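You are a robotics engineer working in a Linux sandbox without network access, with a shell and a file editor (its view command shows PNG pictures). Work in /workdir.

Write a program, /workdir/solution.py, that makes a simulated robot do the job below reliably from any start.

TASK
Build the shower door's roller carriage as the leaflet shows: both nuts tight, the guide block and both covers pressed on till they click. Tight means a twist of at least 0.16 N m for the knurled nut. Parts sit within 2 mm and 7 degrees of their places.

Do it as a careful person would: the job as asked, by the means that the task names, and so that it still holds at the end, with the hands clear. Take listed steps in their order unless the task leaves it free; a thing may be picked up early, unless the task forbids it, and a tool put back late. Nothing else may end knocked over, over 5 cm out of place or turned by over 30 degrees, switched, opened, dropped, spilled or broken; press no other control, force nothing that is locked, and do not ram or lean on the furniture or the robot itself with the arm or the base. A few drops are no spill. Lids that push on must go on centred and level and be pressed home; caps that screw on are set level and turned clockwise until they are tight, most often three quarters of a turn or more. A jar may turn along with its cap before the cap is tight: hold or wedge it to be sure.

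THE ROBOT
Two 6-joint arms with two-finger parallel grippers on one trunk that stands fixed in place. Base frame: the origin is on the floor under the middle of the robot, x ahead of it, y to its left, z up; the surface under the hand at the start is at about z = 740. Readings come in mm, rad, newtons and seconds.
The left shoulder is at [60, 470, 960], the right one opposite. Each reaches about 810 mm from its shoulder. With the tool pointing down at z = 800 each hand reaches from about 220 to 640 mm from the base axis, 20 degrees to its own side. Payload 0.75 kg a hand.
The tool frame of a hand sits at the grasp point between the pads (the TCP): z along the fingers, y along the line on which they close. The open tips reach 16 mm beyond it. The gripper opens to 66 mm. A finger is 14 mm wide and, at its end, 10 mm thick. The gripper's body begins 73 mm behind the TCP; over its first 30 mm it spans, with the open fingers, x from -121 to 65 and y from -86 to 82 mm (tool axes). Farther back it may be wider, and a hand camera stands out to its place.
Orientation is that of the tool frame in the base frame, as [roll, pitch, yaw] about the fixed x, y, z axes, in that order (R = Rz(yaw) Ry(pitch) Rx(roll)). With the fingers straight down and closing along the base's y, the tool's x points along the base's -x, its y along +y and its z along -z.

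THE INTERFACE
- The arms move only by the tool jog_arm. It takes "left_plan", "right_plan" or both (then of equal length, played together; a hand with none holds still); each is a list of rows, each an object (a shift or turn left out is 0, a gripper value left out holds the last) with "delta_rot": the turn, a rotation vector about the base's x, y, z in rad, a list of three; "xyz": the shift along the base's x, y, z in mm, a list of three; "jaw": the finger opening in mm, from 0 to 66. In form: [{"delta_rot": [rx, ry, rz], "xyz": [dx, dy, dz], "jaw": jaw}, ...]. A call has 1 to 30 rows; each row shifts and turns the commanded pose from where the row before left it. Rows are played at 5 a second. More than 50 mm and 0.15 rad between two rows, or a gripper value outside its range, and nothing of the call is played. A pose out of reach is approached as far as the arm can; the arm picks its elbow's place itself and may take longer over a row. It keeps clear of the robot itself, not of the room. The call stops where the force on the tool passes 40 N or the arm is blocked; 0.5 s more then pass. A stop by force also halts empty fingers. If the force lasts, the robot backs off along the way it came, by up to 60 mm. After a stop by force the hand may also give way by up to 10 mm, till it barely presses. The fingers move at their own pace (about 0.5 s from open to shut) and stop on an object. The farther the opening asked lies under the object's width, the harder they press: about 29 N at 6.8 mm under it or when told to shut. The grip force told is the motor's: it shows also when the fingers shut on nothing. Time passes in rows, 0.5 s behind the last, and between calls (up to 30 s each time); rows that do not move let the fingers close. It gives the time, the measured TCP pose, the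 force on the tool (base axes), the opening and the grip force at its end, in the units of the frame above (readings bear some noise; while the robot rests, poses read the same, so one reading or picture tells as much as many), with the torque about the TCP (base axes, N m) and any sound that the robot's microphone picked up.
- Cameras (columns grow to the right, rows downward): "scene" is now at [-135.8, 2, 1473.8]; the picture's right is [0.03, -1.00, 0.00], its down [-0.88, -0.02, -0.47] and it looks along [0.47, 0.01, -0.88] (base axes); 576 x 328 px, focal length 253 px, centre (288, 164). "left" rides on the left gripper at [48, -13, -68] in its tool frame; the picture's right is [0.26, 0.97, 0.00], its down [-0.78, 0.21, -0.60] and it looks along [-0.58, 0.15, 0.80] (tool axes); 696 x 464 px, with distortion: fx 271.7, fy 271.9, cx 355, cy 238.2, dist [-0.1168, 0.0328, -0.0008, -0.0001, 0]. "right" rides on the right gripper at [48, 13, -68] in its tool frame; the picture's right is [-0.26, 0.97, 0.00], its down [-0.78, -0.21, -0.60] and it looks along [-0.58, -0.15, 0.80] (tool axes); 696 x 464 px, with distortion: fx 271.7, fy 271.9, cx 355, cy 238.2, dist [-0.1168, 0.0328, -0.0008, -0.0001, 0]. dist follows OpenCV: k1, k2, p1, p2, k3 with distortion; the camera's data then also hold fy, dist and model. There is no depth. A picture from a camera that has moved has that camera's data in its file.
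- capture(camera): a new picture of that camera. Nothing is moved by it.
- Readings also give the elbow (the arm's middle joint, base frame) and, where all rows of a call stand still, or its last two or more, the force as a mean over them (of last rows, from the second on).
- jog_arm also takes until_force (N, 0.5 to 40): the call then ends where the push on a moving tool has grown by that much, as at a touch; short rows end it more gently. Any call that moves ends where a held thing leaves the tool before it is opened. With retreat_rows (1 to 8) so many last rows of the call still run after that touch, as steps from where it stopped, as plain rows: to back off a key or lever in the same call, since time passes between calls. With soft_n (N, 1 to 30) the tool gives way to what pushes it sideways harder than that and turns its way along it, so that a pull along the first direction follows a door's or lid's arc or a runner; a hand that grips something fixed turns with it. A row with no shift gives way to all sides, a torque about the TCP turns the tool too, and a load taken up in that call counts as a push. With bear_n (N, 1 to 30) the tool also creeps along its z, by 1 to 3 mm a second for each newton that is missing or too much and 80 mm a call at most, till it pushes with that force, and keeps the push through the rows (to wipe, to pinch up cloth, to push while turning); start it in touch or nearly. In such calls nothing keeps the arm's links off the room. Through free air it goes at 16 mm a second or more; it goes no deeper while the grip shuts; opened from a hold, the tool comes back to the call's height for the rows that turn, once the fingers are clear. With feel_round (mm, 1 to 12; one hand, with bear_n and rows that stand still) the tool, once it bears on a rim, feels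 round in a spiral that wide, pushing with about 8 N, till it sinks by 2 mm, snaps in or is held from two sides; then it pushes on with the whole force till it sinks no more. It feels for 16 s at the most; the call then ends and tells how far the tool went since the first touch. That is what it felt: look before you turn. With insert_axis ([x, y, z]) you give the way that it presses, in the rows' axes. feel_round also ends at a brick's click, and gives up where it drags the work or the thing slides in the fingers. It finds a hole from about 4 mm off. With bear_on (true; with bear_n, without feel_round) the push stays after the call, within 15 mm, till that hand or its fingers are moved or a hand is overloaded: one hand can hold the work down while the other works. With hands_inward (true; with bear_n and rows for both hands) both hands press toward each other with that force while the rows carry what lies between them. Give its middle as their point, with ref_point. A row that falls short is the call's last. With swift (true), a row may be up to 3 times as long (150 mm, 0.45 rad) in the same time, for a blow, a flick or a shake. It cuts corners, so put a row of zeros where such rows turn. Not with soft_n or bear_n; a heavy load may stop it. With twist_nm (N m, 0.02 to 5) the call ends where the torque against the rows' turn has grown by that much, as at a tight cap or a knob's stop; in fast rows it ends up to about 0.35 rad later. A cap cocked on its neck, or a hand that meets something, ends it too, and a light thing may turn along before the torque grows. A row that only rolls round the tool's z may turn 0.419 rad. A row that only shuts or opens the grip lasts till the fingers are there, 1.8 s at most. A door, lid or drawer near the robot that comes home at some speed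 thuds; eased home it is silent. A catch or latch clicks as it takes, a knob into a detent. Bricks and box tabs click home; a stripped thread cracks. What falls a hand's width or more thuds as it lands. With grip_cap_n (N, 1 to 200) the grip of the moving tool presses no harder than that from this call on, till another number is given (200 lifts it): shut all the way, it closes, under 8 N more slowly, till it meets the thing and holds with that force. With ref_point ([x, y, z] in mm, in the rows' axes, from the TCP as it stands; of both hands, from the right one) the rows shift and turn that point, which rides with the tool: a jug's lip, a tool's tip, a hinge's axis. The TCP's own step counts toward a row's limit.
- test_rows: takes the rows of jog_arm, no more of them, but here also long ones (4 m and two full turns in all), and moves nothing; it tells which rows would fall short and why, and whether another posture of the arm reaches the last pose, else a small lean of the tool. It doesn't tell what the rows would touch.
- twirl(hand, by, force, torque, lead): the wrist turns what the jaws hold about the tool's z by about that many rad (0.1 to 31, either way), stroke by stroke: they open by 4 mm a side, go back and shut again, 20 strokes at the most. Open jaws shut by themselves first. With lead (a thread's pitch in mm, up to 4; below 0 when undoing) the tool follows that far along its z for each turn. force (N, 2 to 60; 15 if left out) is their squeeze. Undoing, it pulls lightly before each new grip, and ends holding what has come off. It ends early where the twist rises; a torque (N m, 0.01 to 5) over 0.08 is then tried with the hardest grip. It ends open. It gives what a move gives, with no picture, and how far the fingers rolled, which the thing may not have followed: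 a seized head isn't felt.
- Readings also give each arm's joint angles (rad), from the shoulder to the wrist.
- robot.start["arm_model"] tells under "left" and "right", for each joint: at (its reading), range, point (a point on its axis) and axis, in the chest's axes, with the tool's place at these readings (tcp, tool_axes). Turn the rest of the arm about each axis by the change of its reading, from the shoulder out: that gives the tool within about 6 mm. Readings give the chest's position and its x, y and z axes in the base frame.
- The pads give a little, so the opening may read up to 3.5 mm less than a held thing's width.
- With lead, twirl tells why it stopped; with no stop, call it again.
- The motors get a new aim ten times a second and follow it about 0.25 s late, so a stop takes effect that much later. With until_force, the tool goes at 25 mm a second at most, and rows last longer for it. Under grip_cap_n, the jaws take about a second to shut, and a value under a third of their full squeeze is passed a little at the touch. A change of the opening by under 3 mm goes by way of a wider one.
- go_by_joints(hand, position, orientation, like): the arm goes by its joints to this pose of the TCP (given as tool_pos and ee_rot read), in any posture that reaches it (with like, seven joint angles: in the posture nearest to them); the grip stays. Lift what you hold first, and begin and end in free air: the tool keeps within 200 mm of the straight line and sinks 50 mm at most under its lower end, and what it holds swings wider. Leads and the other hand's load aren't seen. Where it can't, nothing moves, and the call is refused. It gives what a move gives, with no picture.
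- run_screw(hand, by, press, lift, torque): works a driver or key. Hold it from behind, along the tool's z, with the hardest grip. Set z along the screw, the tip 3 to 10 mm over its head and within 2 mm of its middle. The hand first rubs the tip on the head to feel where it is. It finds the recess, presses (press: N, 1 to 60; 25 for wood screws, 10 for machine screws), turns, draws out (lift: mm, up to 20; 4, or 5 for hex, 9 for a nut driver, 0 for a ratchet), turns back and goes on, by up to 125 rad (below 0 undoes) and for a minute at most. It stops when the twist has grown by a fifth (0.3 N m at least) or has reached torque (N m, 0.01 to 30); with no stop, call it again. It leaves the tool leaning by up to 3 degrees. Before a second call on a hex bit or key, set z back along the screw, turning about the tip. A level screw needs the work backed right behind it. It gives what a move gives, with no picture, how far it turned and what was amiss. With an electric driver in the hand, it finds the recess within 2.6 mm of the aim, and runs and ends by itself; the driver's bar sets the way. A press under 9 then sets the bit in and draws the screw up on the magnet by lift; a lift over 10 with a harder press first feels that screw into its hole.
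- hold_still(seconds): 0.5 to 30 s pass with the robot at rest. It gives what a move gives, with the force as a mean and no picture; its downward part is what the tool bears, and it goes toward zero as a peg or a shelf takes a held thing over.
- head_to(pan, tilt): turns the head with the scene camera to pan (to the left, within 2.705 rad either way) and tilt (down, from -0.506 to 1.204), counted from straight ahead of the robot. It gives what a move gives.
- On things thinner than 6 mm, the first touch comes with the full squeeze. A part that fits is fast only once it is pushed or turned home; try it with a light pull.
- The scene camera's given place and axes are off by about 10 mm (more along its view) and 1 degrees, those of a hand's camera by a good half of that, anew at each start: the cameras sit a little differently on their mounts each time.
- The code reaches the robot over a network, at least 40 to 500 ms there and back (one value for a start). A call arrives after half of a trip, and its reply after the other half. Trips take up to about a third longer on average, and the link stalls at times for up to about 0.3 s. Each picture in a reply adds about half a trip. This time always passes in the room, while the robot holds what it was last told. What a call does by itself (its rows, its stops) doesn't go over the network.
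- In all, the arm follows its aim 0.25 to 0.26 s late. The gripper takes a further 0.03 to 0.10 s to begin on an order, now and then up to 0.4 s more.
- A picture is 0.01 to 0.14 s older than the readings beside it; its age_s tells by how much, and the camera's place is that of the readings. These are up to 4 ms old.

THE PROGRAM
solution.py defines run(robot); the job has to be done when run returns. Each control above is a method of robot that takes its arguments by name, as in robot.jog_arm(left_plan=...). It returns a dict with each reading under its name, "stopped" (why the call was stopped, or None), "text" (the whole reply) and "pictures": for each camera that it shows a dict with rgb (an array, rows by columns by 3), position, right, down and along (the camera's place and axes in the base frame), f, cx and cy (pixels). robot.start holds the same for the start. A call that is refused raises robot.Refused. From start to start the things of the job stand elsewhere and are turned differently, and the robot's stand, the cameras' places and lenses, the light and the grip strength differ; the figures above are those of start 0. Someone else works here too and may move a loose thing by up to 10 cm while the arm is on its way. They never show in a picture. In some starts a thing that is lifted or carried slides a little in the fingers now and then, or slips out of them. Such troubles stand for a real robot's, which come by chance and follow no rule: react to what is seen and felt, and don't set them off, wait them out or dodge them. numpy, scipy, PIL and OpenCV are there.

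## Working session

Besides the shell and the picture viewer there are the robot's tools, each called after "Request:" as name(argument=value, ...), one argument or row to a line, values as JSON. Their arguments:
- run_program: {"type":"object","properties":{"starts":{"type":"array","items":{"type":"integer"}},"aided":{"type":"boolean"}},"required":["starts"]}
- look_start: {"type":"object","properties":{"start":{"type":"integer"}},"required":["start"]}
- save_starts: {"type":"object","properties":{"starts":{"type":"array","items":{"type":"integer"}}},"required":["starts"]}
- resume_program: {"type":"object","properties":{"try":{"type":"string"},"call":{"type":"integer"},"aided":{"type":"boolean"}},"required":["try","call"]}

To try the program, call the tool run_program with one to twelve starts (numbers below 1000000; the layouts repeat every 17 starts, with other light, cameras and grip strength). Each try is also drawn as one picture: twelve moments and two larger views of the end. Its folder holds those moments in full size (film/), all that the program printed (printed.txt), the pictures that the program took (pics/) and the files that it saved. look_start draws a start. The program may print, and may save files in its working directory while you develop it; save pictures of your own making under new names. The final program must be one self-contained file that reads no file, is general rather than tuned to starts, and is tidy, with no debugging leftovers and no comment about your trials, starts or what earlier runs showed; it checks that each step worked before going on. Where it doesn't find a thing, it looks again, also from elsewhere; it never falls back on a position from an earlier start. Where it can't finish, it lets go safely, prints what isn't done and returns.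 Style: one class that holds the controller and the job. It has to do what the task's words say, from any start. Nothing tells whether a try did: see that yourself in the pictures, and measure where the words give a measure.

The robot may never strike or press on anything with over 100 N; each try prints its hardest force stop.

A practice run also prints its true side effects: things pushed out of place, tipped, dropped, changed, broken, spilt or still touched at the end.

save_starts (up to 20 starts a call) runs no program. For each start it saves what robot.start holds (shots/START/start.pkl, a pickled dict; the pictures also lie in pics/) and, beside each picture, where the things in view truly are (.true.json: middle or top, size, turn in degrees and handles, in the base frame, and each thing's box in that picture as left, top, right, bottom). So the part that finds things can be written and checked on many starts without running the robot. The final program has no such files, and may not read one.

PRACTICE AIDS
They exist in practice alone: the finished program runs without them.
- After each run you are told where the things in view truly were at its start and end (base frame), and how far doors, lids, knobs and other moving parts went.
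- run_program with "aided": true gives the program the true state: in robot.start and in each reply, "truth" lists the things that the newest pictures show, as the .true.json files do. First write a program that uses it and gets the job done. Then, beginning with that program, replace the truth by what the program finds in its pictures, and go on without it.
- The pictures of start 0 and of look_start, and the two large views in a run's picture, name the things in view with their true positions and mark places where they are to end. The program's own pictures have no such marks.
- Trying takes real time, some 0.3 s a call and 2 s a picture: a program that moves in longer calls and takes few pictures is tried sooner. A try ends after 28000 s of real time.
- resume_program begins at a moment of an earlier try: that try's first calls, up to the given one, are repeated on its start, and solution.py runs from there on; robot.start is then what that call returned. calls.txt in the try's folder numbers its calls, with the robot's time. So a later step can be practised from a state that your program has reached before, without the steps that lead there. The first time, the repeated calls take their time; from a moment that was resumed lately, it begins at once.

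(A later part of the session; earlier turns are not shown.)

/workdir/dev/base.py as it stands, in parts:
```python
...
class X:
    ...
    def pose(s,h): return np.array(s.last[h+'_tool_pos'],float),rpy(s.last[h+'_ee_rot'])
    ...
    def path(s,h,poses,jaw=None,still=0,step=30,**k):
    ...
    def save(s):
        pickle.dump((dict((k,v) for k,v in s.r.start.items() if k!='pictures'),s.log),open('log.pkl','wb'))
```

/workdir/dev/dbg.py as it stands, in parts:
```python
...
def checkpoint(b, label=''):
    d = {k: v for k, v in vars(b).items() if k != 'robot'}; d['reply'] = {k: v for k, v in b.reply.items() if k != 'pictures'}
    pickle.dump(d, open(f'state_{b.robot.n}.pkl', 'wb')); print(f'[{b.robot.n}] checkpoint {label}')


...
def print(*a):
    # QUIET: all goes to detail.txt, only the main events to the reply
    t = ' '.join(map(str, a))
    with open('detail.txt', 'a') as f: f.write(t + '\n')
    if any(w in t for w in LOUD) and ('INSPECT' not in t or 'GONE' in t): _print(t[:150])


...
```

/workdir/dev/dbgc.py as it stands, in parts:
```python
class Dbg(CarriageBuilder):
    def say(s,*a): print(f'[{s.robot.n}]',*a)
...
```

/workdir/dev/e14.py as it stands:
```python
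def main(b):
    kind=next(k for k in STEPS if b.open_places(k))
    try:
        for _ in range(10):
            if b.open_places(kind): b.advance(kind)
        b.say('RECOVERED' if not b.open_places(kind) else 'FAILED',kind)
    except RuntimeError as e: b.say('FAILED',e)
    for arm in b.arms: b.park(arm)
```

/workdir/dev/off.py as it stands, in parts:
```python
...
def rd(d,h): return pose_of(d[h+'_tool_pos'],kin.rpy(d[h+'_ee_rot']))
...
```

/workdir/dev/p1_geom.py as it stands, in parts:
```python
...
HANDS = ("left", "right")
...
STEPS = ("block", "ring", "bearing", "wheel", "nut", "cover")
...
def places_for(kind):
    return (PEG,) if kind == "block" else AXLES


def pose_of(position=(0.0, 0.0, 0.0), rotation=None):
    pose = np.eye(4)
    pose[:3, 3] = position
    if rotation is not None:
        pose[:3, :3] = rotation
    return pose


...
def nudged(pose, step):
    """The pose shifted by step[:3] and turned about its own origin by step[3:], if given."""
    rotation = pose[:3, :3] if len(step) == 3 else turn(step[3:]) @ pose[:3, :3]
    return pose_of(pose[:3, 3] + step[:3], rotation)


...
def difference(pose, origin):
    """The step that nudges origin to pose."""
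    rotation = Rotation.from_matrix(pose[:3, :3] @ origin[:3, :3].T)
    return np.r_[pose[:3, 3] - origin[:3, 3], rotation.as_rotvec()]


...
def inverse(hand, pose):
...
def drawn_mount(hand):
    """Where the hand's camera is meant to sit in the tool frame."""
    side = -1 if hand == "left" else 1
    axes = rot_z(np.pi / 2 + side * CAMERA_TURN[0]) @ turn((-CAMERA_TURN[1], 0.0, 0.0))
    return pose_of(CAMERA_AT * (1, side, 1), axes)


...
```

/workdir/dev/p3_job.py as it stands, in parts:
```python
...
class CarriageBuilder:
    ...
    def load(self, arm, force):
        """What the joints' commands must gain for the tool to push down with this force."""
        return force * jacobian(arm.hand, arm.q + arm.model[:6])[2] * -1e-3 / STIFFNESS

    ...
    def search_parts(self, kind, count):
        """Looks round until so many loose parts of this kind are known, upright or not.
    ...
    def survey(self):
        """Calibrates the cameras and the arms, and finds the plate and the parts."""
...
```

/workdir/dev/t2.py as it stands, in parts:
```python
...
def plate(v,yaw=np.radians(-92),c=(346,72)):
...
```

View /workdir/runs/038_start5116/film.png

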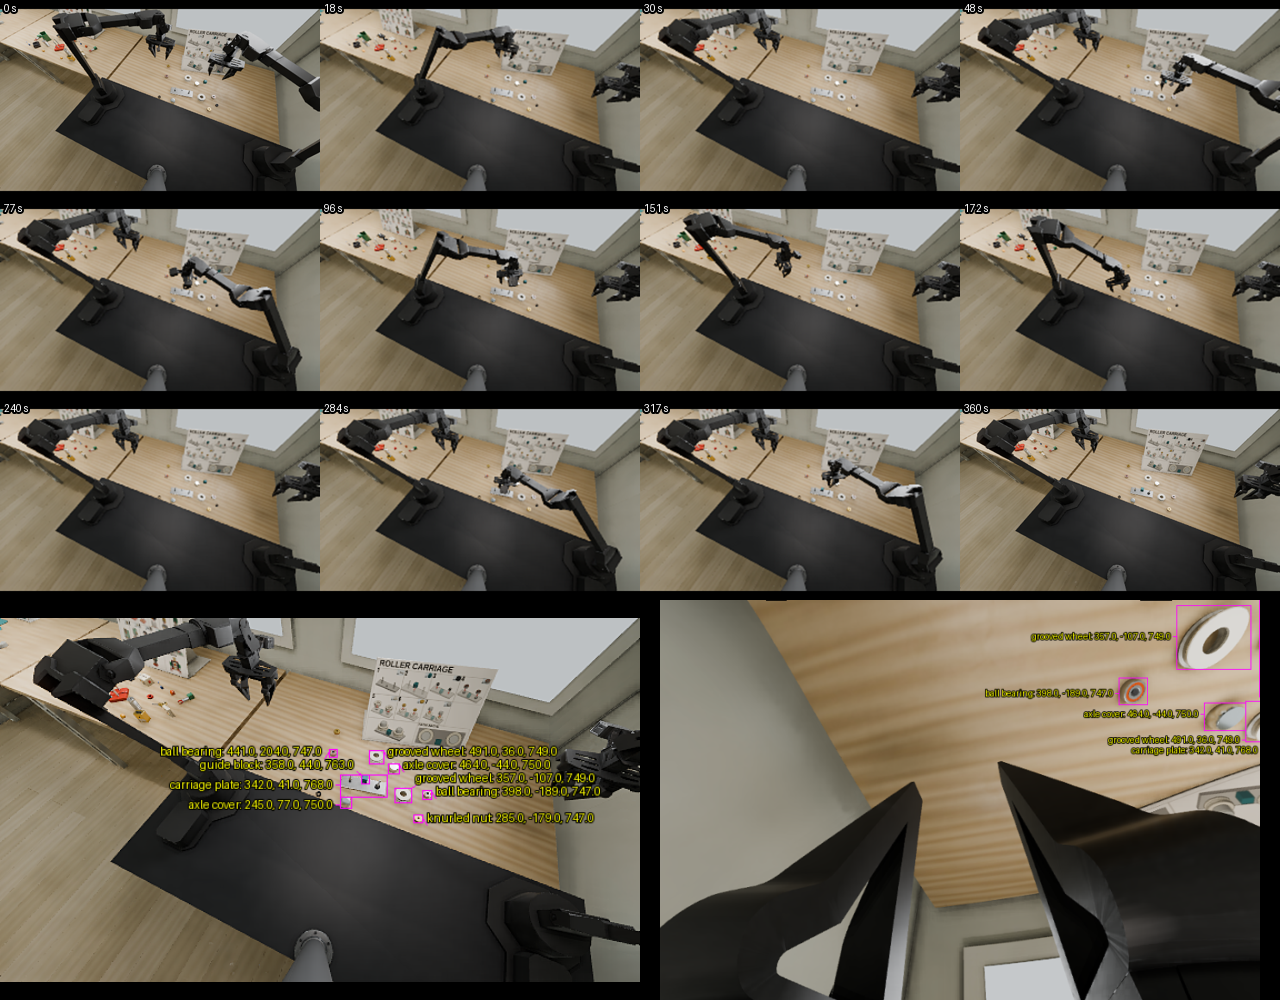

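```bash
cd /workdir; grep capture runs/038_start5116/calls.txt | tr '\n' ';'; ls runs/038_start5116/pics | grep png | tr '\n' ' '; python3 - <<'E'
import glob,os
from PIL import Image, ImageDraw
run='038_start5116'
caps=[float(l.split()[1]) for l in open(f'/workdir/runs/{run}/calls.txt') if l.strip().endswith('capture')]
fs=sorted([f for f in glob.glob(f'/workdir/runs/{run}/pics/*.png') if not os.path.basename(f).startswith('000')],key=lambda f:int(os.path.basename(f).split('_')[0]))
fs=fs[len(fs)-len(caps):]; out=[]
for f,c in zip(fs,caps):
    if c<245 and 'left' in f:
        m=Image.open(f).convert('RGB').resize((418,278)); ImageDraw.Draw(m).text((5,5),f'{os.path.basename(f)} {c}',fill=(255,0,0)); out.append(m)
W,H=out[0].size; n=4
o=Image.new('RGB',(W*n,H*(-(-len(out)//n))))
for i,m in enumerate(out): o.paste(m,((i%n)*W,(i//n)*H))
o.save('/workdir/dev/a1.png'); print(len(out))
E
cat dev/off.py; cat dev/dbg.py; cat dev/full.py
```

```text
5 8.6 s capture;7 11.5 s capture;9 14.6 s capture;11 18.0 s capture;13 21.1 s capture;15 23.9 s capture;18 32.9 s capture;20 35.7 s capture;22 38.6 s capture;24 42.1 s capture;26 44.9 s capture;28 47.8 s capture;30 61.0 s capture;32 65.0 s capture;34 69.0 s capture;36 73.6 s capture;38 77.5 s capture;40 81.7 s capture;43 95.9 s capture;45 100.5 s capture;47 105.1 s capture;49 110.4 s capture;51 114.9 s capture;53 119.4 s capture;55 150.7 s capture;57 160.9 s capture;59 166.6 s capture;61 172.2 s capture;63 185.1 s capture;65 193.5 s capture;67 199.1 s capture;69 204.8 s capture;72 244.4 s capture;75 251.2 s capture;84 270.8 s capture;86 275.0 s capture;95 292.9 s capture;97 300.5 s capture;101 308.1 s capture;105 317.2 s capture;107 320.8 s capture;123 355.0 s capture;000_left.png 000_right.png 000_scene.png 006_left.png 009_left.png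 011_left.png 014_left.png 016_left.png 019_left.png 023_right.png 026_right.png 028_right.png 031_right.png 033_right.png 036_right.png 039_right.png 041_right.png 044_right.png 046_right.png 049_right.png 051_right.png 056_left.png 058_left.png 061_left.png 063_left.png 066_left.png 068_left.png 071_left.png 074_left.png 076_left.png 079_left.png 082_left.png 084_left.png 087_left.png 089_left.png 093_right.png 096_right.png 107_right.png 109_right.png 119_right.png 122_right.png 126_right.png 131_right.png 133_right.png 151_right.png 20
"""offline helpers"""
import sys; sys.path.insert(0,"/workdir/dev")
import pickle,glob,json,sys,time
exec(open('/workdir/dev/p1_geom.py').read()+open('/workdir/dev/p2_vision.py').read())
np.set_printoptions(precision=2,suppress=True,linewidth=220)
import kin, vis
FM=pickle.load(open('/workdir/dev/finger.pkl','rb'))[1]
def oldview(rgb,tool,mount,w):
    img=rgb.astype(np.float32); v=SimpleNamespace(image=img,pose=tool@mount,focal=vis.F,centre=vis.C0,dist=vis.DIST,free=np.pad(np.ones((458,690),np.float32),3))
    for hull in FINGER_HULLS:
        for sd in(-1,1): mask_out(v,apply(tool,finger_points(hull,w,sd)))
    v.wood=wood_colour(v); g=150/v.wood.mean(); v.image*=g; v.wood*=g
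    return v
def omount(s,h):
    x=FM[f'{s}{h}']; t,R=vis.nominal(h); return pose_of(t+x[:3],turn(x[3:])@R)
def draw(v,items,zoom=1,tint=True):
    im=np.clip(v.image[...,::-1],0,255).copy()
    if tint: im[v.free<.5]=im[v.free<.5]*.8+[40,0,0]
    im=cv2.resize(im.astype(np.uint8),None,fx=zoom,fy=zoom,interpolation=cv2.INTER_CUBIC if zoom>1 else cv2.INTER_AREA)
    for outline,pose,col in items:
        P=apply(pose,outline(apply(np.linalg.inv(pose),v.pose[:3,3]))[:,:3])
        for u in project(v,P)[shows(v,P)]: cv2.circle(im,tuple(np.round((u+.5)*zoom-.5).astype(int)),1 if zoom>1.5 else 0,col,-1)
    return im
def sheet(ims,n,f='/tmp/a.png'):
    ims=list(ims); ims+=[ims[0]*0]*(-len(ims)%n); cv2.imwrite(f,np.vstack([np.hstack(ims[i:i+n]) for i in range(0,len(ims),n)]))
exec(open('/workdir/dev/p3_job.py').read())
def rd(d,h): return pose_of(d[h+'_tool_pos'],kin.rpy(d[h+'_ee_rot']))
def gaps(run,s):
    log=pickle.load(open(f'/workdir/runs/{run}/log.pkl','rb')); st=pickle.load(open(f'/workdir/shots/{s}/start.pkl','rb'))
    cmd={h:rd(st,h) for h in HANDS}; out=[]
    for d in log:
        if d['call']!='jog_arm': continue
        for h in HANDS:
            if h+'_plan' in d['args']:
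                U=[inverse(h,cmd[h])]
                for r in d['args'][h+'_plan']: cmd[h]=nudged(cmd[h],np.r_[r.get('xyz',[0,0,0]),r.get('delta_rot',[0,0,0])]); U.append(inverse(h,cmd[h]))
                out.append(SimpleNamespace(h=h,n=d['n'],U=np.array(U),q=inverse(h,rd(d,h)),d=d))
    return out
def loadb(run,n=None):
    f=sorted(glob.glob(f'/workdir/runs/{run}/state_*.pkl'),key=lambda f:int(f.split('_')[-1][:-4]))[0] if n is None else f'/workdir/runs/{run}/state_{n}.pkl'
    b=CarriageBuilder.__new__(CarriageBuilder); vars(b).update(pickle.load(open(f,'rb'))); return b
def caps(run):
    log=pickle.load(open(f'/workdir/runs/{run}/log.pkl','rb')); fs=[f for f in sorted(glob.glob(f'/workdir/runs/{run}/pics/*.png'),key=lambda f:int(f.split('/')[-1].split('_')[0])) if not f.split('/')[-1].startswith('000')]
    out={}; last=None; C=[d for d in log if d['call']=='capture']; fs=fs[len(fs)-len(C):]
    for d in log:
        if d['call']=='capture': out[d['n']]=SimpleNamespace(file=fs[len(out)],hand=d['args']['camera'],read=last,tag=d['tag'],truth=d.get('truth'))
        elif 'left_width' in d: last=d
    return out
def loadview(b,c):
    j=json.load(open(c.file[:-4]+'.json')); j['rgb']=cv2.imread(c.file)[...,::-1]; j['dist']=np.array(j['dist'])
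    b.robot=SimpleNamespace(capture=lambda camera:{'pictures':{camera:j}}); arm=b.arms[HANDS.index(c.hand)]
    arm.opening=c.read[c.hand+'_width']; arm.q=inverse(c.hand,rd(c.read,c.hand)); return b.look(arm)
def crop(v,items,centre,half,size=330):
    u=project(v,centre); s=half*272/np.linalg.norm(v.pose[:3,3]-centre); z=size/(2*s)
    M=np.array([[z,0,size/2-z*u[0]],[0,z,size/2-z*u[1]]]); im=cv2.warpAffine(np.clip(v.image[...,::-1],0,255).astype(np.uint8),M,(size,size),flags=cv2.INTER_CUBIC)
    for outline,pose,col in items:
        P=apply(pose,outline(apply(np.linalg.inv(pose),v.pose[:3,3]))[:,:3])
        for p in project(v,P)[shows(v,P)]: cv2.circle(im,tuple(np.round(M@np.r_[p,1]).astype(int)),1,col,-1)
    return im
def loadsv(run):
    b=CarriageBuilder.__new__(CarriageBuilder); vars(b).update(pickle.load(open(f'/tmp/sv_{run}.pkl','rb')))
    for v in b.V[0]+b.V[1]: v.image=np.float32(v.image); v.free=np.float32(v.free)
    return b


# ================================================================ DEBUG WRAPPER
import pickle, time, base64, traceback, copy
np.set_printoptions(precision=2, suppress=True, linewidth=200)


class Spy:
    def __init__(s, robot):
        s.r = robot; s.start = robot.start; s.Refused = robot.Refused; s.log = []; s.n = 0; s.truth = robot.start.get('truth'); s.tag = ''
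    def __getattr__(s, name):
        def call(**k):
            o = getattr(s.r, name)(**k); s.n += 1
            if o.get('truth'): s.truth = o['truth']
            d = {a: b for a, b in o.items() if a != 'pictures'}; d.update(n=s.n, call=name, args=k, tag=s.tag); s.log.append(d)
            if o.get('stopped'): print(f'[{s.n}] STOPPED', o['stopped'])
            for l in o['text'].splitlines():
                if 'sound' in l.lower() or 'heard' in l.lower() or 'short' in l.lower(): print(f'[{s.n}]', l[:200])
            return o
        return call


def overlay(v, items, name, zoom=2):
    im = cv2.resize(np.clip(v.image[..., ::-1], 0, 255).astype(np.uint8), None, fx=zoom, fy=zoom, interpolation=cv2.INTER_CUBIC)
    for outline, pose, col in items:
        P = apply(pose, outline(apply(np.linalg.inv(pose), v.pose[:3, 3]))[:, :3])
        if len(P):
            for u in project(v, P)[shows(v, P)]: cv2.circle(im, tuple(np.round((u + .5) * zoom - .5).astype(int)), 1, col, -1)
    cv2.imwrite(name + '.jpg', im, [1, 88])


def checkpoint(b, label=''):
    d = {k: v for k, v in vars(b).items() if k != 'robot'}; d['reply'] = {k: v for k, v in b.reply.items() if k != 'pictures'}
    pickle.dump(d, open(f'state_{b.robot.n}.pkl', 'wb')); print(f'[{b.robot.n}] checkpoint {label}')


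def near_truth(b, kind, pose):
    T = [t for t in (b.robot.truth or []) if upright_kind(kind) in t['name'].split()]
    return min(T, key=lambda t: np.linalg.norm(np.array(t['centre'][:2]) - pose[:2, 3])) if T else None


_print = print
LOUD = ('survey', 'DROP', 'RECOVERED', 'FAILED', 'LOST', 'STOPPED', 'Stopped', 'built', 'REWORK', 'GONE', 'calls ', 'pop')
def print(*a):
    # QUIET: all goes to detail.txt, only the main events to the reply
    t = ' '.join(map(str, a))
    with open('detail.txt', 'a') as f: f.write(t + '\n')
    if any(w in t for w in LOUD) and ('INSPECT' not in t or 'GONE' in t): _print(t[:150])


def run(robot):
    spy = Spy(robot)
    if STATE:
        b = Dbg.__new__(Dbg); vars(b).update(pickle.loads(base64.b64decode(STATE[1]))); spy.n = STATE[0]; b.robot = spy; vars(b).setdefault('dropped', set()); vars(b).setdefault('leaflet', pose_of((2000, 0, 740)))
    else: b = Dbg(spy)
    t = time.process_time()
    try:
        main(b)
    except Exception:
        traceback.print_exc(file=__import__('sys').stdout)
    print('calls', spy.n, 'cpu %.0f' % (time.process_time() - t))
    pickle.dump(spy.log, open('log.pkl', 'wb'))
def main(b):
    b.run()
```

View /workdir/dev/a1.png

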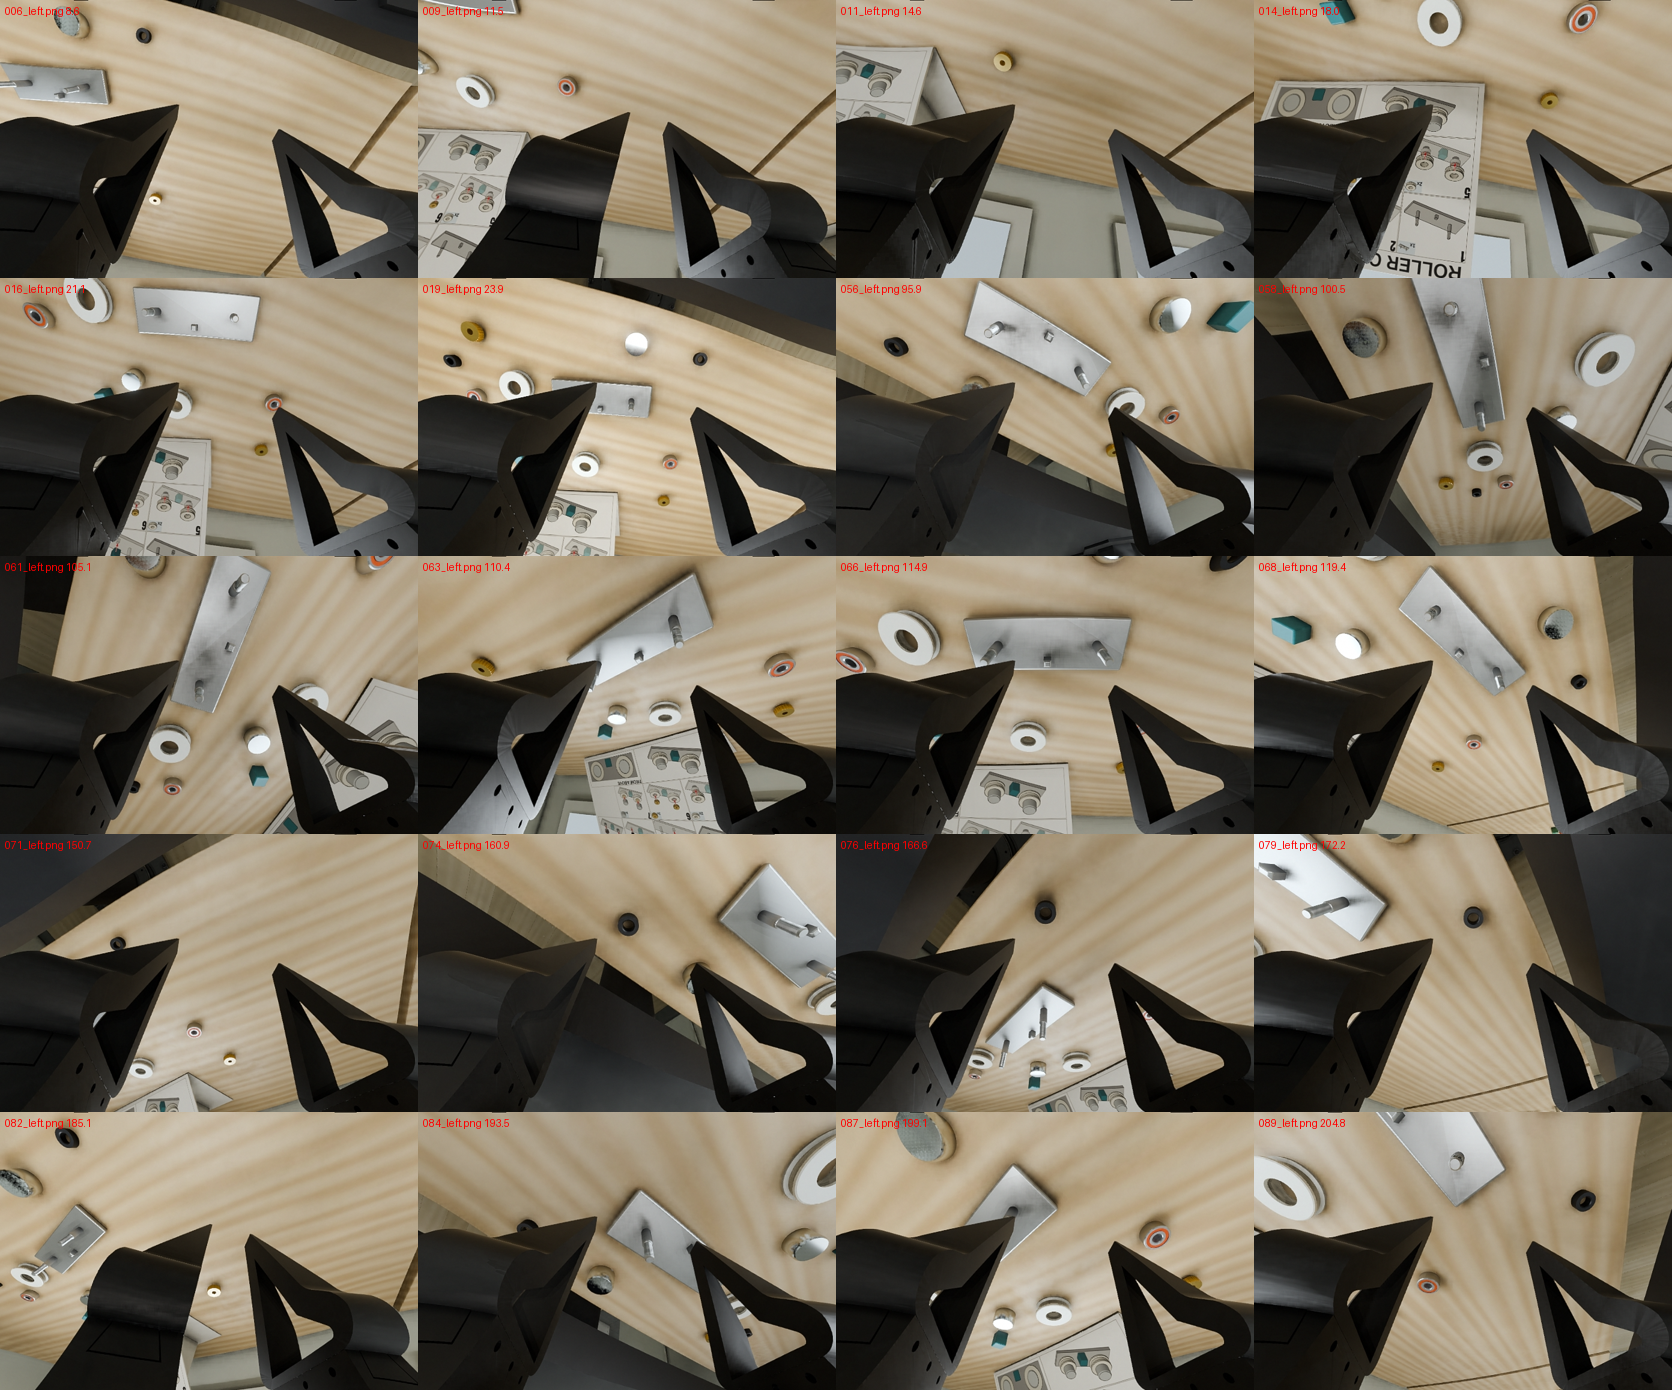

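```bash
cd /workdir/dev; cat mk.py; grep -n "class Dbg" -A100 base.py dbgc.py e14.py | head -150; sed -n 500,562p p3_job.py
```

```text
import sys,base64,re
src=''.join(open('/workdir/dev/'+f).read() for f in('p1_geom.py','p2_vision.py','p3_job.py'))
if len(sys.argv)>1:
    src+=open('/workdir/dev/dbg.py').read()
    st='None'
    if len(sys.argv)>2: st=repr((int(re.findall(r'state_(\d+)',sys.argv[2])[0]),base64.b64encode(open(sys.argv[2],'rb').read()).decode()))
    src+='\nSTATE='+st+'\n'+open('/workdir/dev/dbgc.py').read()+open('/workdir/dev/'+sys.argv[1]).read()
compile(src,'s','exec'); open('/workdir/solution.py','w').write(src); print(len(src.splitlines()),'lines')
dbgc.py:1:class Dbg(CarriageBuilder):
dbgc.py-2-    def say(s,*a): print(f'[{s.robot.n}]',*a)
dbgc.py-3-    def survey(s):
dbgc.py-4-        if s.plate is None: super().survey(); s.say('survey t',s.reply['clock'],'plate',s.plate.pose[:2,3],'%.1f'%np.degrees(heading(s.plate.pose[:,0])),'votes %.2f'%s.plate.votes,'leaflet',s.leaflet[:2,3],'%.0f'%np.degrees(heading(s.leaflet[:,0])),[(p.kind,*p.pose[:2,3].astype(int).tolist(),round(float(p.evidence),1)) for p in s.loose])
dbgc.py-5-    def advance(s,kind):
dbgc.py-6-        checkpoint(s,f'==== {kind} t={s.reply["clock"]}'); super().advance(kind)
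dbgc.py-7-    def plan_step(s,kind):
dbgc.py-8-        p=super().plan_step(kind); g,u=p.grasp,p.put
dbgc.py-9-        s.say('plan',kind,g.arm.hand,g.part.pose[:2,3],'yaw %.2f lean %.2f gap %.1f'%(wrap(g.yaw-s.outward(g.arm,g.part.pose)),g.lean,g.gap),'->',u.part.place or u.part.pose[:2,3],'yaw %.2f gap %.1f'%(wrap(u.yaw-s.outward(u.arm,u.part.pose)),u.gap)); return p
dbgc.py-10-    def plan_righting(s,part):
dbgc.py-11-        p=super().plan_righting(part); g,u=p.grasp,p.put
dbgc.py-12-        s.say('RIGHT',part.kind,'->',u.part.kind,g.arm.hand,g.part.pose[:3,3],'yaw %.2f lean %.2f gap %.1f'%(wrap(g.yaw-s.outward(g.arm,g.part.pose)),g.lean,g.gap),u.part.pose[:2,3],'yaw %.2f lean %.2f gap %.1f'%(wrap(u.yaw-s.outward(u.arm,u.part.pose)),u.lean,u.gap)); return p
dbgc.py-13-    def identify(s,spot,kind):
dbgc.py-14-        global judge
dbgc.py-15-        orig=judge; Q=[]; W=[]
dbgc.py-16-        def spy(views,*a):
dbgc.py-17-            W[:]=views; Q.append(orig(views,*a)); return Q[-1]
dbgc.py-18-        judge=spy; s.robot.tag='identify|%.1f|%.1f|%.1f'%tuple(spot[:3,3])
dbgc.py-19-        try: super().identify(spot,kind)
dbgc.py-20-        finally: judge=orig; s.robot.tag=''
dbgc.py-21-        top=sorted((best(f for f in Q if f.kind==k) for k in {f.kind for f in Q}),key=lambda f:-f.score)[:4]
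dbgc.py-22-        T=sorted(s.robot.truth or [],key=lambda t:np.linalg.norm(np.array(t['centre'][:2])-spot[:2,3]))[:1]
dbgc.py-23-        s.say('IDENTIFY',spot[:3,3],' | '.join('%s m%.2f s%.0f'%(f.kind,f.match,f.score) for f in top),top[0].pose[:3,3],'%.0f'%np.degrees(heading(top[0].pose[:,0])),'truth',[(t['name'],t['centre'],t['tilt']) for t in T])
dbgc.py-24-        for i,v in enumerate(W): overlay(v,[(whole_outline(top[0].kind),top[0].pose,(0,0,255))],f'v{s.robot.n}_id{i}')
dbgc.py-25-    def spot_part(s,view,part,reach):
dbgc.py-26-        old=part.pose; ok=super().spot_part(view,part,reach)
dbgc.py-27-        if part.kind=='plate': return ok
dbgc.py-28-        f=steadiest(fit_part(view,part.kind,old,reach,k) for k in(.03,1))
dbgc.py-29-        s.say('spot',part.kind,ok,'m%.2f s%.2f'%(f.match,f.seen),(f.pose-old)[:3,3],'in tool',(np.linalg.inv(s.tool(view.arm,view.q))@part.pose)[:3,3])
dbgc.py-30-        overlay(view,[(part_outline(part.kind),f.pose,(0,0,255))],f'v{s.robot.n}_spot'); return ok
dbgc.py-31-    def measure_held(s,view):
dbgc.py-32-        old=view.arm.held.pose; f=super().measure_held(view); h=view.arm.held
dbgc.py-33-        s.say('held',h.kind,'m%.2f'%f.match,h.pose[:3,3],difference(f.pose,old)*[1,1,1,57,57,57],'w',view.arm.opening)
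dbgc.py-34-        overlay(view,[(part_outline(h.kind),s.tool(view.arm,view.q)@h.pose,(0,0,255))],f'v{s.robot.n}_held'); return f
dbgc.py-35-    def fit_plate(s,view,guess,rough=False):
dbgc.py-36-        f=super().fit_plate(view,guess,rough); s.fits=getattr(s,'fits',[])[-2:]+[None if f is None else 'm%.2f s%.2f'%(f.match,f.seen)]; return f
dbgc.py-37-    def spot_plate(s,view,axle=None):
dbgc.py-38-        old=s.plate.pose; s.fits=[]; p=super().spot_plate(view,axle)
dbgc.py-39-        s.say('plate',s.fits,None if p is None else difference(p,old)*[1,1,1,57,57,57])
dbgc.py-40-        overlay(view,[(s.plate_outline(),old if p is None else p,(0,0,255))],f'v{s.robot.n}_plate'); return p
dbgc.py-41-    def settle(s,arm,point,*a):
dbgc.py-42-        n=s.robot.n; e0=s.tip(arm)-point; super().settle(arm,point,*a)
dbgc.py-43-        if s.robot.n>n: s.say('settle',s.robot.n-n,e0,'->',s.tip(arm)-point)
dbgc.py-44-    def shut_on(s,arm,part,tool):
dbgc.py-45-        ok=super().shut_on(arm,part,tool); s.say('shut',ok,arm.held.pose[:3,3],'tilt %.1f'%np.degrees(np.linalg.norm(s.tool(arm)[:2,2])),'w',arm.opening,'g',s.reply[arm.hand+'_grip_force']); return ok
dbgc.py-46-    def rel(s,kind,place):
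dbgc.py-47-        P=[t for t in s.robot.truth or [] if 'plate' in t['name']]; t=near_truth(s,kind,s.on_plate(place,0))
dbgc.py-48-        if not P or not t: return ''
dbgc.py-49-        T=pose_of((*P[0]['centre'][:2],740),rot_z(np.radians(P[0]['yaw'])))
dbgc.py-50-        return 'true %s foot %.0f tilt %s plate %s %s'%(np.array(t['centre'][:2])-apply(T,(*place,0))[:2],t['foot_top_z'][0]-740,t['tilt'],P[0]['centre'][:2],P[0]['yaw'])
dbgc.py-51-    def install(s,put): s.place=put.part.place; super().install(put)
dbgc.py-52-    def ease(s,arm,points,force=0.):
dbgc.py-53-        super().ease(arm,points,force)
dbgc.py-54-        if force: s.say('  peck off',s.tip(arm)-s.mouth,'Fz',s.reply[arm.hand+'_contact_force'][2],s.rel(arm.held.kind,s.place))
dbgc.py-55-    def wiggle(s,arm):
dbgc.py-56-        super().wiggle(arm); s.say('  wiggle off',s.tip(arm)-s.mouth)
dbgc.py-57-    def enter(s,arm,mouth,*a):
dbgc.py-58-        s.mouth=mouth; n=s.robot.n; ok=super().enter(arm,mouth,*a); s.say('enter',arm.held.kind,ok,s.robot.n-n); return ok
dbgc.py-59-    def press(s,arm,tool,force):
dbgc.py-60-        super().press(arm,tool,force); s.say('  press',force,'at',s.tip(arm)-s.mouth+PARTS[arm.held.kind].mouth*UP,'Fz',s.reply[arm.hand+'_contact_force'][2],'w',arm.opening,s.rel(arm.held.kind,s.place))
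dbgc.py-61-    def roll(s,arm,angles,pace):
dbgc.py-62-        super().roll(arm,angles,pace); s.tw=getattr(s,'tw',[])+[arm.twist]*(len(angles)==1)
dbgc.py-63-    def tighten(s,arm,nut):
dbgc.py-64-        n=len(s.tw); ok=super().tighten(arm,nut); s.say('  tighten',ok,s.tw[n:],'nut rel',s.nutrel()); return ok
dbgc.py-65-    def nutrel(s):
dbgc.py-66-        P=[t for t in s.robot.truth or [] if 'plate' in t['name']]; t=near_truth(s,'nut',s.on_plate(s.place,0))
dbgc.py-67-        return (t['yaw']-P[0]['yaw'])%360 if P and t else None
dbgc.py-68-    def stroke(s,arm,nut):
dbgc.py-69-        s.tw=[]; ok=super().stroke(arm,nut); s.say('stroke',ok,'foot %.1f'%nut.foot,s.tw,s.tip(arm)-s.mouth+56*UP,'tilt %.1f tips %.1f'%(np.degrees(np.linalg.norm(s.tool(arm)[:2,2])),s.tool(arm)[2,3]-756),s.rel('nut',nut.place)); return ok
dbgc.py-70-    def inspect(s,arm,part):
dbgc.py-71-        home=part.home; n=s.robot.n; super().inspect(arm,part); s.say('INSPECT',part.kind,home,'->',part.home,'foot %.1f'%part.foot,'there' if any(p is part for p in s.fitted) else 'GONE','calls',s.robot.n-n,s.rel(part.kind,part.place))
dbgc.py-72-    def rework(s,part):
dbgc.py-73-        s.say('REWORK',part.kind,part.foot); s.place=part.place; s.mouth=s.on_plate(part.place,PARTS[part.kind].mouth)[:3,3]; super().rework(part)
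dbgc.py-74-    def empty_hand(s,arm,*a):
dbgc.py-75-        if arm.held and not s.holds(arm):
dbgc.py-76-            k=arm.held.kind; s.say('LOST',k,'at',s.tip(arm),'w',arm.opening)
dbgc.py-77-        super().empty_hand(arm,*a)
dbgc.py-78-    def drag(s,arm,move):
dbgc.py-79-        a=s.plate.pose; super().drag(arm,move); s.say('drag want',difference(move@a,a),'got',difference(s.plate.pose,a))
dbgc.py-80-    def note_parts(s,view):
dbgc.py-81-        n=len(s.loose); r=super().note_parts(view)
dbgc.py-82-        if s.front is not None and len(s.loose)>n: s.say('new parts',[(p.kind,p.pose[:2,3],round(float(p.evidence),2)) for p in s.loose[n:]])
dbgc.py-83-        return r
dbgc.py-84-    def strays(s,view,kind):
dbgc.py-85-        for spot in super().strays(view,kind): s.say('stray',kind,spot[:3,3]); yield spot
                slope = np.zeros((6, len(prior)))
                for i, step in enumerate(1e-3 * np.diag(MODEL_DOUBT)):
                    moved = self.camera(arm, seen.q, arm.model + step) @ seen.pose
                    slope[:, column[id(arm)] + i] = difference(moved, pose) / step[i]
                slope[(0, 1, 5), (first, first + 1, first + 2)] = -1.0
                miss = difference(seen.thing.pose, pose)
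                miss[5] = wrap(miss[5], np.pi)
                axes = np.kron(np.eye(2), camera[:3, :3])
                weight = axes @ seen.information @ axes.T
                seen.miss = np.sqrt(abs(miss @ weight @ miss))
                weight /= 1 + (seen.miss / scale) ** 2
                normal += slope.T @ weight @ slope
                pull += slope.T @ weight @ miss
            step = np.linalg.solve(normal, pull)
            for arm in self.arms:
                arm.model = arm.model + step[column[id(arm)]:][:15]
            for thing in things:
                x, y, yaw = step[column[id(thing)]:][:3]
                thing.pose = nudged(thing.pose, (x, y, 0.0, 0.0, 0.0, yaw))

    def study_plate(self, arm):
        """Looks at the plate from several sides, which shows how the arm's readings are off."""
        views, count = [], 0
        for yaw, lean, away in ((-1.7, 0.0, 220.0), (-0.9, 0.0, 190.0), (-0.3, -0.25, 200.0),
                                (0.3, 0.25, 200.0), (0.9, 0.0, 190.0), (1.7, 0.0, 220.0),
                                (0.5, 0.0, 260.0), (-0.5, 0.1, 260.0)):
            views.append(self.view_of(arm, self.plate.pose, yaw, lean, away))
            fit = self.search_plate(views[-1], rough=True)
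            if fit and distance(fit.pose, self.plate.pose) < 70.0:
                self.plate.votes += fit.sure * np.sign(fit.pose[:3, 0] @ self.plate.pose[:3, 0])
                self.add_sighting(views[-1], fit, self.plate)
                self.calibrate()
                count += 1
            if count >= 5 and len(views) >= 6:
                break
        return views

    def survey(self):
        """Calibrates the cameras and the arms, and finds the plate and the parts."""
        views = []
        for arm in self.arms:
            own = list(self.sweep(arm, SURVEY))
            self.measure_mount(arm, own)
            views += [self.prepare(view) for view in own]
        fits = [fit for fit in (self.search_plate(view, rough=True) for view in views) if fit]
        if not fits:
            fits = islice(filter(None, (self.search_plate(view, rough=True) for view in self.search_views())), 1)
        fit = max(fits, key=lambda fit: fit.seen * fit.match, default=None)
        if fit is None:
            raise RuntimeError("the plate was not found")
        self.plate = SimpleNamespace(kind="plate", pose=level(fit.pose), votes=0.0)
        near_views = [view for arm in self.arms[::-1] for view in self.study_plate(arm)]
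        if self.plate.votes < 0:
            self.plate.pose = self.plate.pose @ pose_of(rotation=rot_z(np.pi))
        for view in views + near_views:
            view.pose = self.camera(view.arm, view.q)
        self.leaflet = find_leaflet(views)
        self.map_parts(views, near_views)
        nearest = min([*apply(self.plate.pose, POSTS)[:, 0]]
                      + [part.pose[0, 3] for part in self.loose if part.evidence > 0.5])
        self.front = max(nearest - 30.0, SLAB_FRONT + 60.0)

    def map_parts(self, views, near_views):
```

```bash
cd /workdir/dev; cat > e15.py <<'E'
def main(b):
    b.survey(); checkpoint(b,'survey')
    for kind in STEPS:
        b.say('survey search',kind); b.search_parts(kind,len(places_for(kind)))
    b.say('loose',[(p.kind,*p.pose[:3,3].astype(int).tolist(),round(float(p.evidence),2)) for p in b.loose]); checkpoint(b,'searched')
E
python3 mk.py e15.py
```

```text
2159 lines
```

Request:
run_program(
  starts=[5116],
  aided=true,
)

```text
start 5116: the program ran to its end; ended at 117 s after 53 calls; force stops 0; side effects: none; picture: runs/039_start5116/film.png
truly, at the start (base frame, mm): carriage plate middle [343.0, 42.0, 768.0], turned 100.0 degrees; ball bearing middle [441.0, 204.0, 747.0], turned -10.0 degrees; grooved wheel middle [491.0, 36.0, 749.0], turned 171.0 degrees; spacer ring middle [341.0, -225.0, 745.0], turned 56.0 degrees; ball bearing middle [398.0, -189.0, 747.0], turned -164.0 degrees; grooved wheel middle [357.0, -107.0, 749.0], turned -69.0 degrees; knurled nut middle [285.0, -179.0, 747.0], turned 146.0 degrees; axle cover middle [245.0, 77.0, 750.0], turned 40.0 degrees; knurled nut middle [556.0, 232.0, 747.0], turned 168.0 degrees; axle cover middle [464.0, -44.0, 750.0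], turned 94.0 degrees; guide block middle [510.0, -100.0, 753.0], turned -161.0 degrees; leaflet middle [707.0, -61.0, 873.0], turned -76.0 degrees
truly, at the end (base frame, mm): carriage plate middle [343.0, 42.0, 768.0], turned 100.0 degrees; spacer ring middle [238.0, 181.0, 745.0], turned -12.0 degrees; ball bearing middle [441.0, 204.0, 747.0], turned -10.0 degrees; grooved wheel middle [491.0, 36.0, 749.0], turned 171.0 degrees; spacer ring middle [341.0, -225.0, 745.0], turned 56.0 degrees; ball bearing middle [398.0, -189.0, 747.0], turned -164.0 degrees; grooved wheel middle [357.0, -107.0, 749.0], turned -69.0 degrees; knurled nut middle [285.0, -179.0, 747.0], turned 146.0 degrees; axle cover middle [245.0, 77.0, 750.0], turned 40.0 degrees; knurled nut middle [556.0, 232.0, 747.0], turned 168.0 degrees; axle cover middle [464.0, -44.0, 750.0], turned 94.0 degrees; guide block middle [510.0, -100.0, 753.0], turned -161.0 degrees; leaflet middle [707.0, -61.0, 873.0], turned -76.0 degrees
[53] survey t 115.9 plate [349.29  37.74] 99.5 votes 9.80 leaflet [616. -96.] 14 [('nut', 564, 226, 1.8), ('cover', 251, 74, 0.9), ('ring', 245, 178, 
[53] checkpoint survey
[53] survey search block
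[53] survey search ring
[53] survey search bearing
[53] survey search wheel
[53] survey search nut
[53] survey search cover
calls 53 cpu 37
```

```bash
cd /workdir; cp dev/bak3/final_v5.py solution.py; cat runs/039_start5116/detail.txt; ls runs/039_start5116
```

```text
[53] survey t 115.9 plate [349.29  37.74] 99.5 votes 9.80 leaflet [616. -96.] 14 [('nut', 564, 226, 1.8), ('cover', 251, 74, 0.9), ('ring', 245, 178, 0.8), ('wheel', 497, 31, 1.3), ('bearing', 448, 199, 1.3), ('block', 515, -105, 2.2), ('wheel', 362, -109, 1.8), ('bearing', 401, -193, 1.3), ('nut', 288, -181, 1.8), ('ring', 344, -228, 1.1), ('cover', 470, -49, 0.9)]
[53] checkpoint survey
[53] survey search block
[53] survey search ring
[53] survey search bearing
[53] survey search wheel
[53] survey search nut
[53] survey search cover
[53] loose [('nut', 564, 226, 740, 1.79), ('cover', 251, 74, 740, 0.94), ('ring', 245, 178, 740, 0.83), ('wheel', 497, 31, 740, 1.3), ('bearing', 448, 199, 740, 1.35), ('block', 515, -105, 740, 2.17), ('wheel', 362, -109, 740, 1.78), ('bearing', 401, -193, 740, 1.25), ('nut', 288, -181, 740, 1.81), ('ring', 344, -228, 740, 1.12), ('cover', 470, -49, 740, 0.88)]
[53] checkpoint searched
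calls 53 cpu 37
calls.txt
detail.txt
film
film.png
log.pkl
pics
printed.txt
solution.py
state_53.pkl
```

```bash
cd /workdir/dev; export OMP_NUM_THREADS=1; cat ../runs/038_start5116/pics/006_left.json; echo; sed -n 1,32p p3_job.py; cat > t40.py <<'E'
from off import *
from scipy.optimize import least_squares
def told(f):
    j=json.load(open(f[:-4]+'.json')); return pose_of(j['position'],np.column_stack([j['right'],j['down'],j['along']]))
def ortho(T): return pose_of(T[:3,3],Rotation.from_matrix(T[:3,:3]).as_matrix())
C=caps('039_start5116'); AB={}
for h in HANDS:
    P=[(rd(c.read,h),ortho(told(c.file))) for c in C.values() if c.hand==h]
    # told = read @ mount, then a constant shift and turn in the base axes
    def model(x,r): 
        T=r@nudged(drawn_mount(h),x[:6]); return nudged(T,x[6:])
    s=least_squares(lambda x:np.concatenate([difference(model(x,r),t)*[1,1,1,300,300,300] for r,t in P]),np.zeros(12))
    print(h,s.x,np.abs(s.fun).max()); AB[h]=s.x
pickle.dump(AB,open('/tmp/AB.pkl','wb'))
print([ (c.hand,c.read[c.hand+'_width']) for c in C.values()])
E
python3 t40.py
```

```text
{"position": [255.8, 305.8, 1008.6], "right": [-0.2491, 0.9675, 0.0437], "down": [0.8752, 0.2056, 0.4379], "along": [0.4147, 0.1473, -0.898], "f": 271.7, "cx": 355.0, "cy": 238.2, "fy": 271.9, "dist": [-0.1168, 0.0328, -0.0008, -0.0001, 0], "model": "radial", "age_s": 0.095}


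# ---------------------------------------------------------------- the controller and the job

class CarriageBuilder:
    """Drives both arms and builds the carriage. A step that cannot be done raises RuntimeError."""

    def __init__(self, robot):
        self.robot = robot
        self.arms = [SimpleNamespace(hand=hand, mount=drawn_mount(hand), model=np.zeros(15),
                                     sag=SAG.copy(), adrift=True, held=None) for hand in HANDS]
        self.clicked = False
        self.take_readings(robot.start)
        for arm in self.arms:
            arm.command = arm.read
        self.plate = None
        self.plate_way = []
        self.leaflet = pose_of((2 * WORK_AREA[0][1], 0.0, TABLE))
        self.front = None
        self.last_seen = None
        self.missed = []
        self.dropped = set()
        self.loose = []
        self.fitted = []
        self.sightings = []

    def notify(self, event):
        print(f"At {self.reply['clock']:.0f} s: {event}.")

    # ------------------------------------------------------------ the arms' model

    def take_readings(self, reply):
left [ 0.07 -0.07  0.12  0.    0.    0.   -1.03 -0.25 -0.48 -0.   -0.    0.  ] 0.4066877449671146
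right [-0.03  0.13  0.15  0.    0.   -0.   -1.06 -0.    1.09  0.   -0.   -0.  ] 0.4719742314041856
[('left', 66.2), ('left', 24.8), ('left', 66.0), ('left', 66.0), ('left', 66.0), ('left', 66.0), ('right', 65.9), ('right', 24.7), ('right', 65.3), ('right', 65.3), ('right', 65.3), ('right', 65.3), ('right', 65.3), ('right', 65.3), ('right', 65.3), ('right', 65.3), ('right', 65.3), ('right', 65.3), ('left', 66.0), ('left', 66.0), ('left', 66.0), ('left', 66.0), ('left', 66.0), ('left', 66.0)]
```

```bash
cd /workdir/dev; export OMP_NUM_THREADS=1; cat > rp.py <<'E'
"""replay the pictures of a final-build run through the current code (readings rebuilt from the told camera pose)"""
from off import *
def told(f):
    j=json.load(open(f[:-4]+'.json')); T=pose_of(j['position'],np.column_stack([j['right'],j['down'],j['along']]))
    return pose_of(T[:3,3],Rotation.from_matrix(T[:3,:3]).as_matrix())
class Done(Exception): pass
class Replay(CarriageBuilder):
    def __init__(s,run,AB=None):
        n=sum(l.strip().endswith('capture') for l in open(f'/workdir/runs/{run}/calls.txt'))
        fs=sorted([f for f in glob.glob(f'/workdir/runs/{run}/pics/*.png') if not f.split('/')[-1].startswith('000')],key=lambda f:int(f.split('/')[-1].split('_')[0]))
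        s.files=fs[len(fs)-n:]; s.i=0; s.AB=AB
        st={'clock':0,'text':''}
        for h in HANDS: st.update({h+'_ee_rot':[3.14,0,3.14],h+'_tool_pos':[340,300*(1 if h=='left' else -1),1000],h+'_width':66.,h+'_moment':[0,0,0]})
        super().__init__(SimpleNamespace(start=st))
    def travel(s,arm,pose,height,jaw=None):
        if jaw is not None: arm.opening=jaw-0.3
        s.aim=pose
    def look(s,arm,measure=False):
        if s.i>=len(s.files) or arm.hand not in s.files[s.i]: raise Done
        f=s.files[s.i]; s.i+=1
        j=json.load(open(f[:-4]+'.json')); j['rgb']=cv2.imread(f)[...,::-1]; j['dist']=np.array(j['dist'])
        x=s.AB[arm.hand] if s.AB else np.zeros(12)
        read=nudged(told(f),-x[6:])@np.linalg.inv(nudged(drawn_mount(arm.hand),x[:6])); arm.q=inverse(arm.hand,read)
        s.robot=SimpleNamespace(capture=lambda camera:{'pictures':{camera:j}}); v=super().look(arm); v.file=f.split('/')[-1]
        s.lastv=v; return v
    def show(s,t=''): print(t,[(p.kind,*p.pose[:3,3].astype(int).tolist(),round(float(p.evidence),2)) for p in s.loose],flush=True)
    def note_parts(s,v):
        r=super().note_parts(v); print('  ',v.file,[(f.kind,*f.pose[:2,3].astype(int).tolist(),round(float(f.match),2)) for f,p in r]); return r
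    def identify(s,spot,kind):
        print('identify',spot[:3,3],kind); super().identify(spot,kind); s.show('after')
if __name__=='__main__':
    b=Replay('038_start5116',pickle.load(open('/tmp/AB.pkl','rb')))
    b.survey(); b.show('survey'); print(b.plate.pose[:2,3],b.leaflet[:2,3],b.front,[a.model for a in b.arms])
    pickle.dump({k:v for k,v in vars(b).items() if k!='robot'},open('/tmp/rp.pkl','wb'))
    try:
        for kind in STEPS: print('search',kind); b.search_parts(kind,len(places_for(kind)))
    except Done: print('diverged at',b.i)
    b.show('end'); print(b.i)
E
python3 rp.py
```

```text
   006_left.png [('nut', 559, 224, 0.95), ('cover', 247, 67, 0.77), ('ring', 241, 174, 0.9)]
   009_left.png [('wheel', 494, 27, 0.96), ('bearing', 445, 195, 0.81)]
   011_left.png [('nut', 561, 222, 0.98)]
   014_left.png [('wheel', 491, 28, 1.0), ('nut', 557, 223, 0.97), ('block', 509, -107, 0.93), ('bearing', 442, 197, 0.83)]
   016_left.png [('wheel', 356, -111, 0.86), ('nut', 556, 224, 0.97), ('bearing', 442, 198, 0.81), ('bearing', 396, -196, 0.76)]
   019_left.png [('wheel', 491, 30, 0.98), ('cover', 245, 73, 0.9), ('nut', 282, -182, 0.97), ('bearing', 442, 198, 0.82), ('ring', 239, 177, 0.9), ('ring', 338, -229, 0.89)]
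   023_right.png [('wheel', 357, -105, 0.89), ('nut', 283, -177, 0.95)]
   026_right.png [('block', 512, -98, 1.0), ('bearing', 396, -188, 0.79), ('ring', 338, -225, 0.87), ('cover', 455, -61, 0.6)]
   028_right.png []
   031_right.png [('block', 508, -104, 0.97)]
   033_right.png [('wheel', 355, -109, 0.99), ('block', 509, -104, 0.98), ('nut', 282, -182, 0.93), ('bearing', 395, -193, 0.79), ('ring', 338, -229, 0.86)]
   036_right.png [('wheel', 356, -109, 0.96), ('nut', 282, -181, 0.98), ('block', 508, -104, 0.98), ('bearing', 395, -193, 0.89), ('cover', 463, -48, 0.81), ('cover', 244, 77, 0.81)]
survey [('nut', 564, 226, 740, 1.65), ('cover', 251, 74, 740, 1.04), ('ring', 245, 178, 740, 0.83), ('wheel', 497, 31, 740, 1.3), ('bearing', 448, 199, 740, 1.34), ('block', 514, -105, 740, 2.22), ('wheel', 362, -109, 740, 1.76), ('bearing', 401, -193, 740, 1.29), ('nut', 288, -181, 740, 1.82), ('ring', 344, -228, 740, 1.11), ('cover', 469, -49, 740, 0.44)]
[348.97  37.9 ] [616. -88.] 240.0 [array([-0.  , -0.  , -0.  , -0.03, -0.05,  0.02, -0.28,  0.87, -0.26, -0.21,  0.03,  0.18,  0.  , -0.  ,  0.  ]), array([-0.01, -0.01, -0.  ,  0.  ,  0.01, -0.01,  0.28, -0.87, -3.17, -0.3 ,  0.21,  0.11, -0.  , -0.  , -0.  ])]
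search block
search ring
search bearing
search wheel
search nut
search cover
end [('nut', 564, 226, 740, 1.65), ('cover', 251, 74, 740, 1.04), ('ring', 245, 178, 740, 0.83), ('wheel', 497, 31, 740, 1.3), ('bearing', 448, 199, 740, 1.34), ('block', 514, -105, 740, 2.22), ('wheel', 362, -109, 740, 1.76), ('bearing', 401, -193, 740, 1.29), ('nut', 288, -181, 740, 1.82), ('ring', 344, -228, 740, 1.11), ('cover', 469, -49, 740, 0.44)]
24
```

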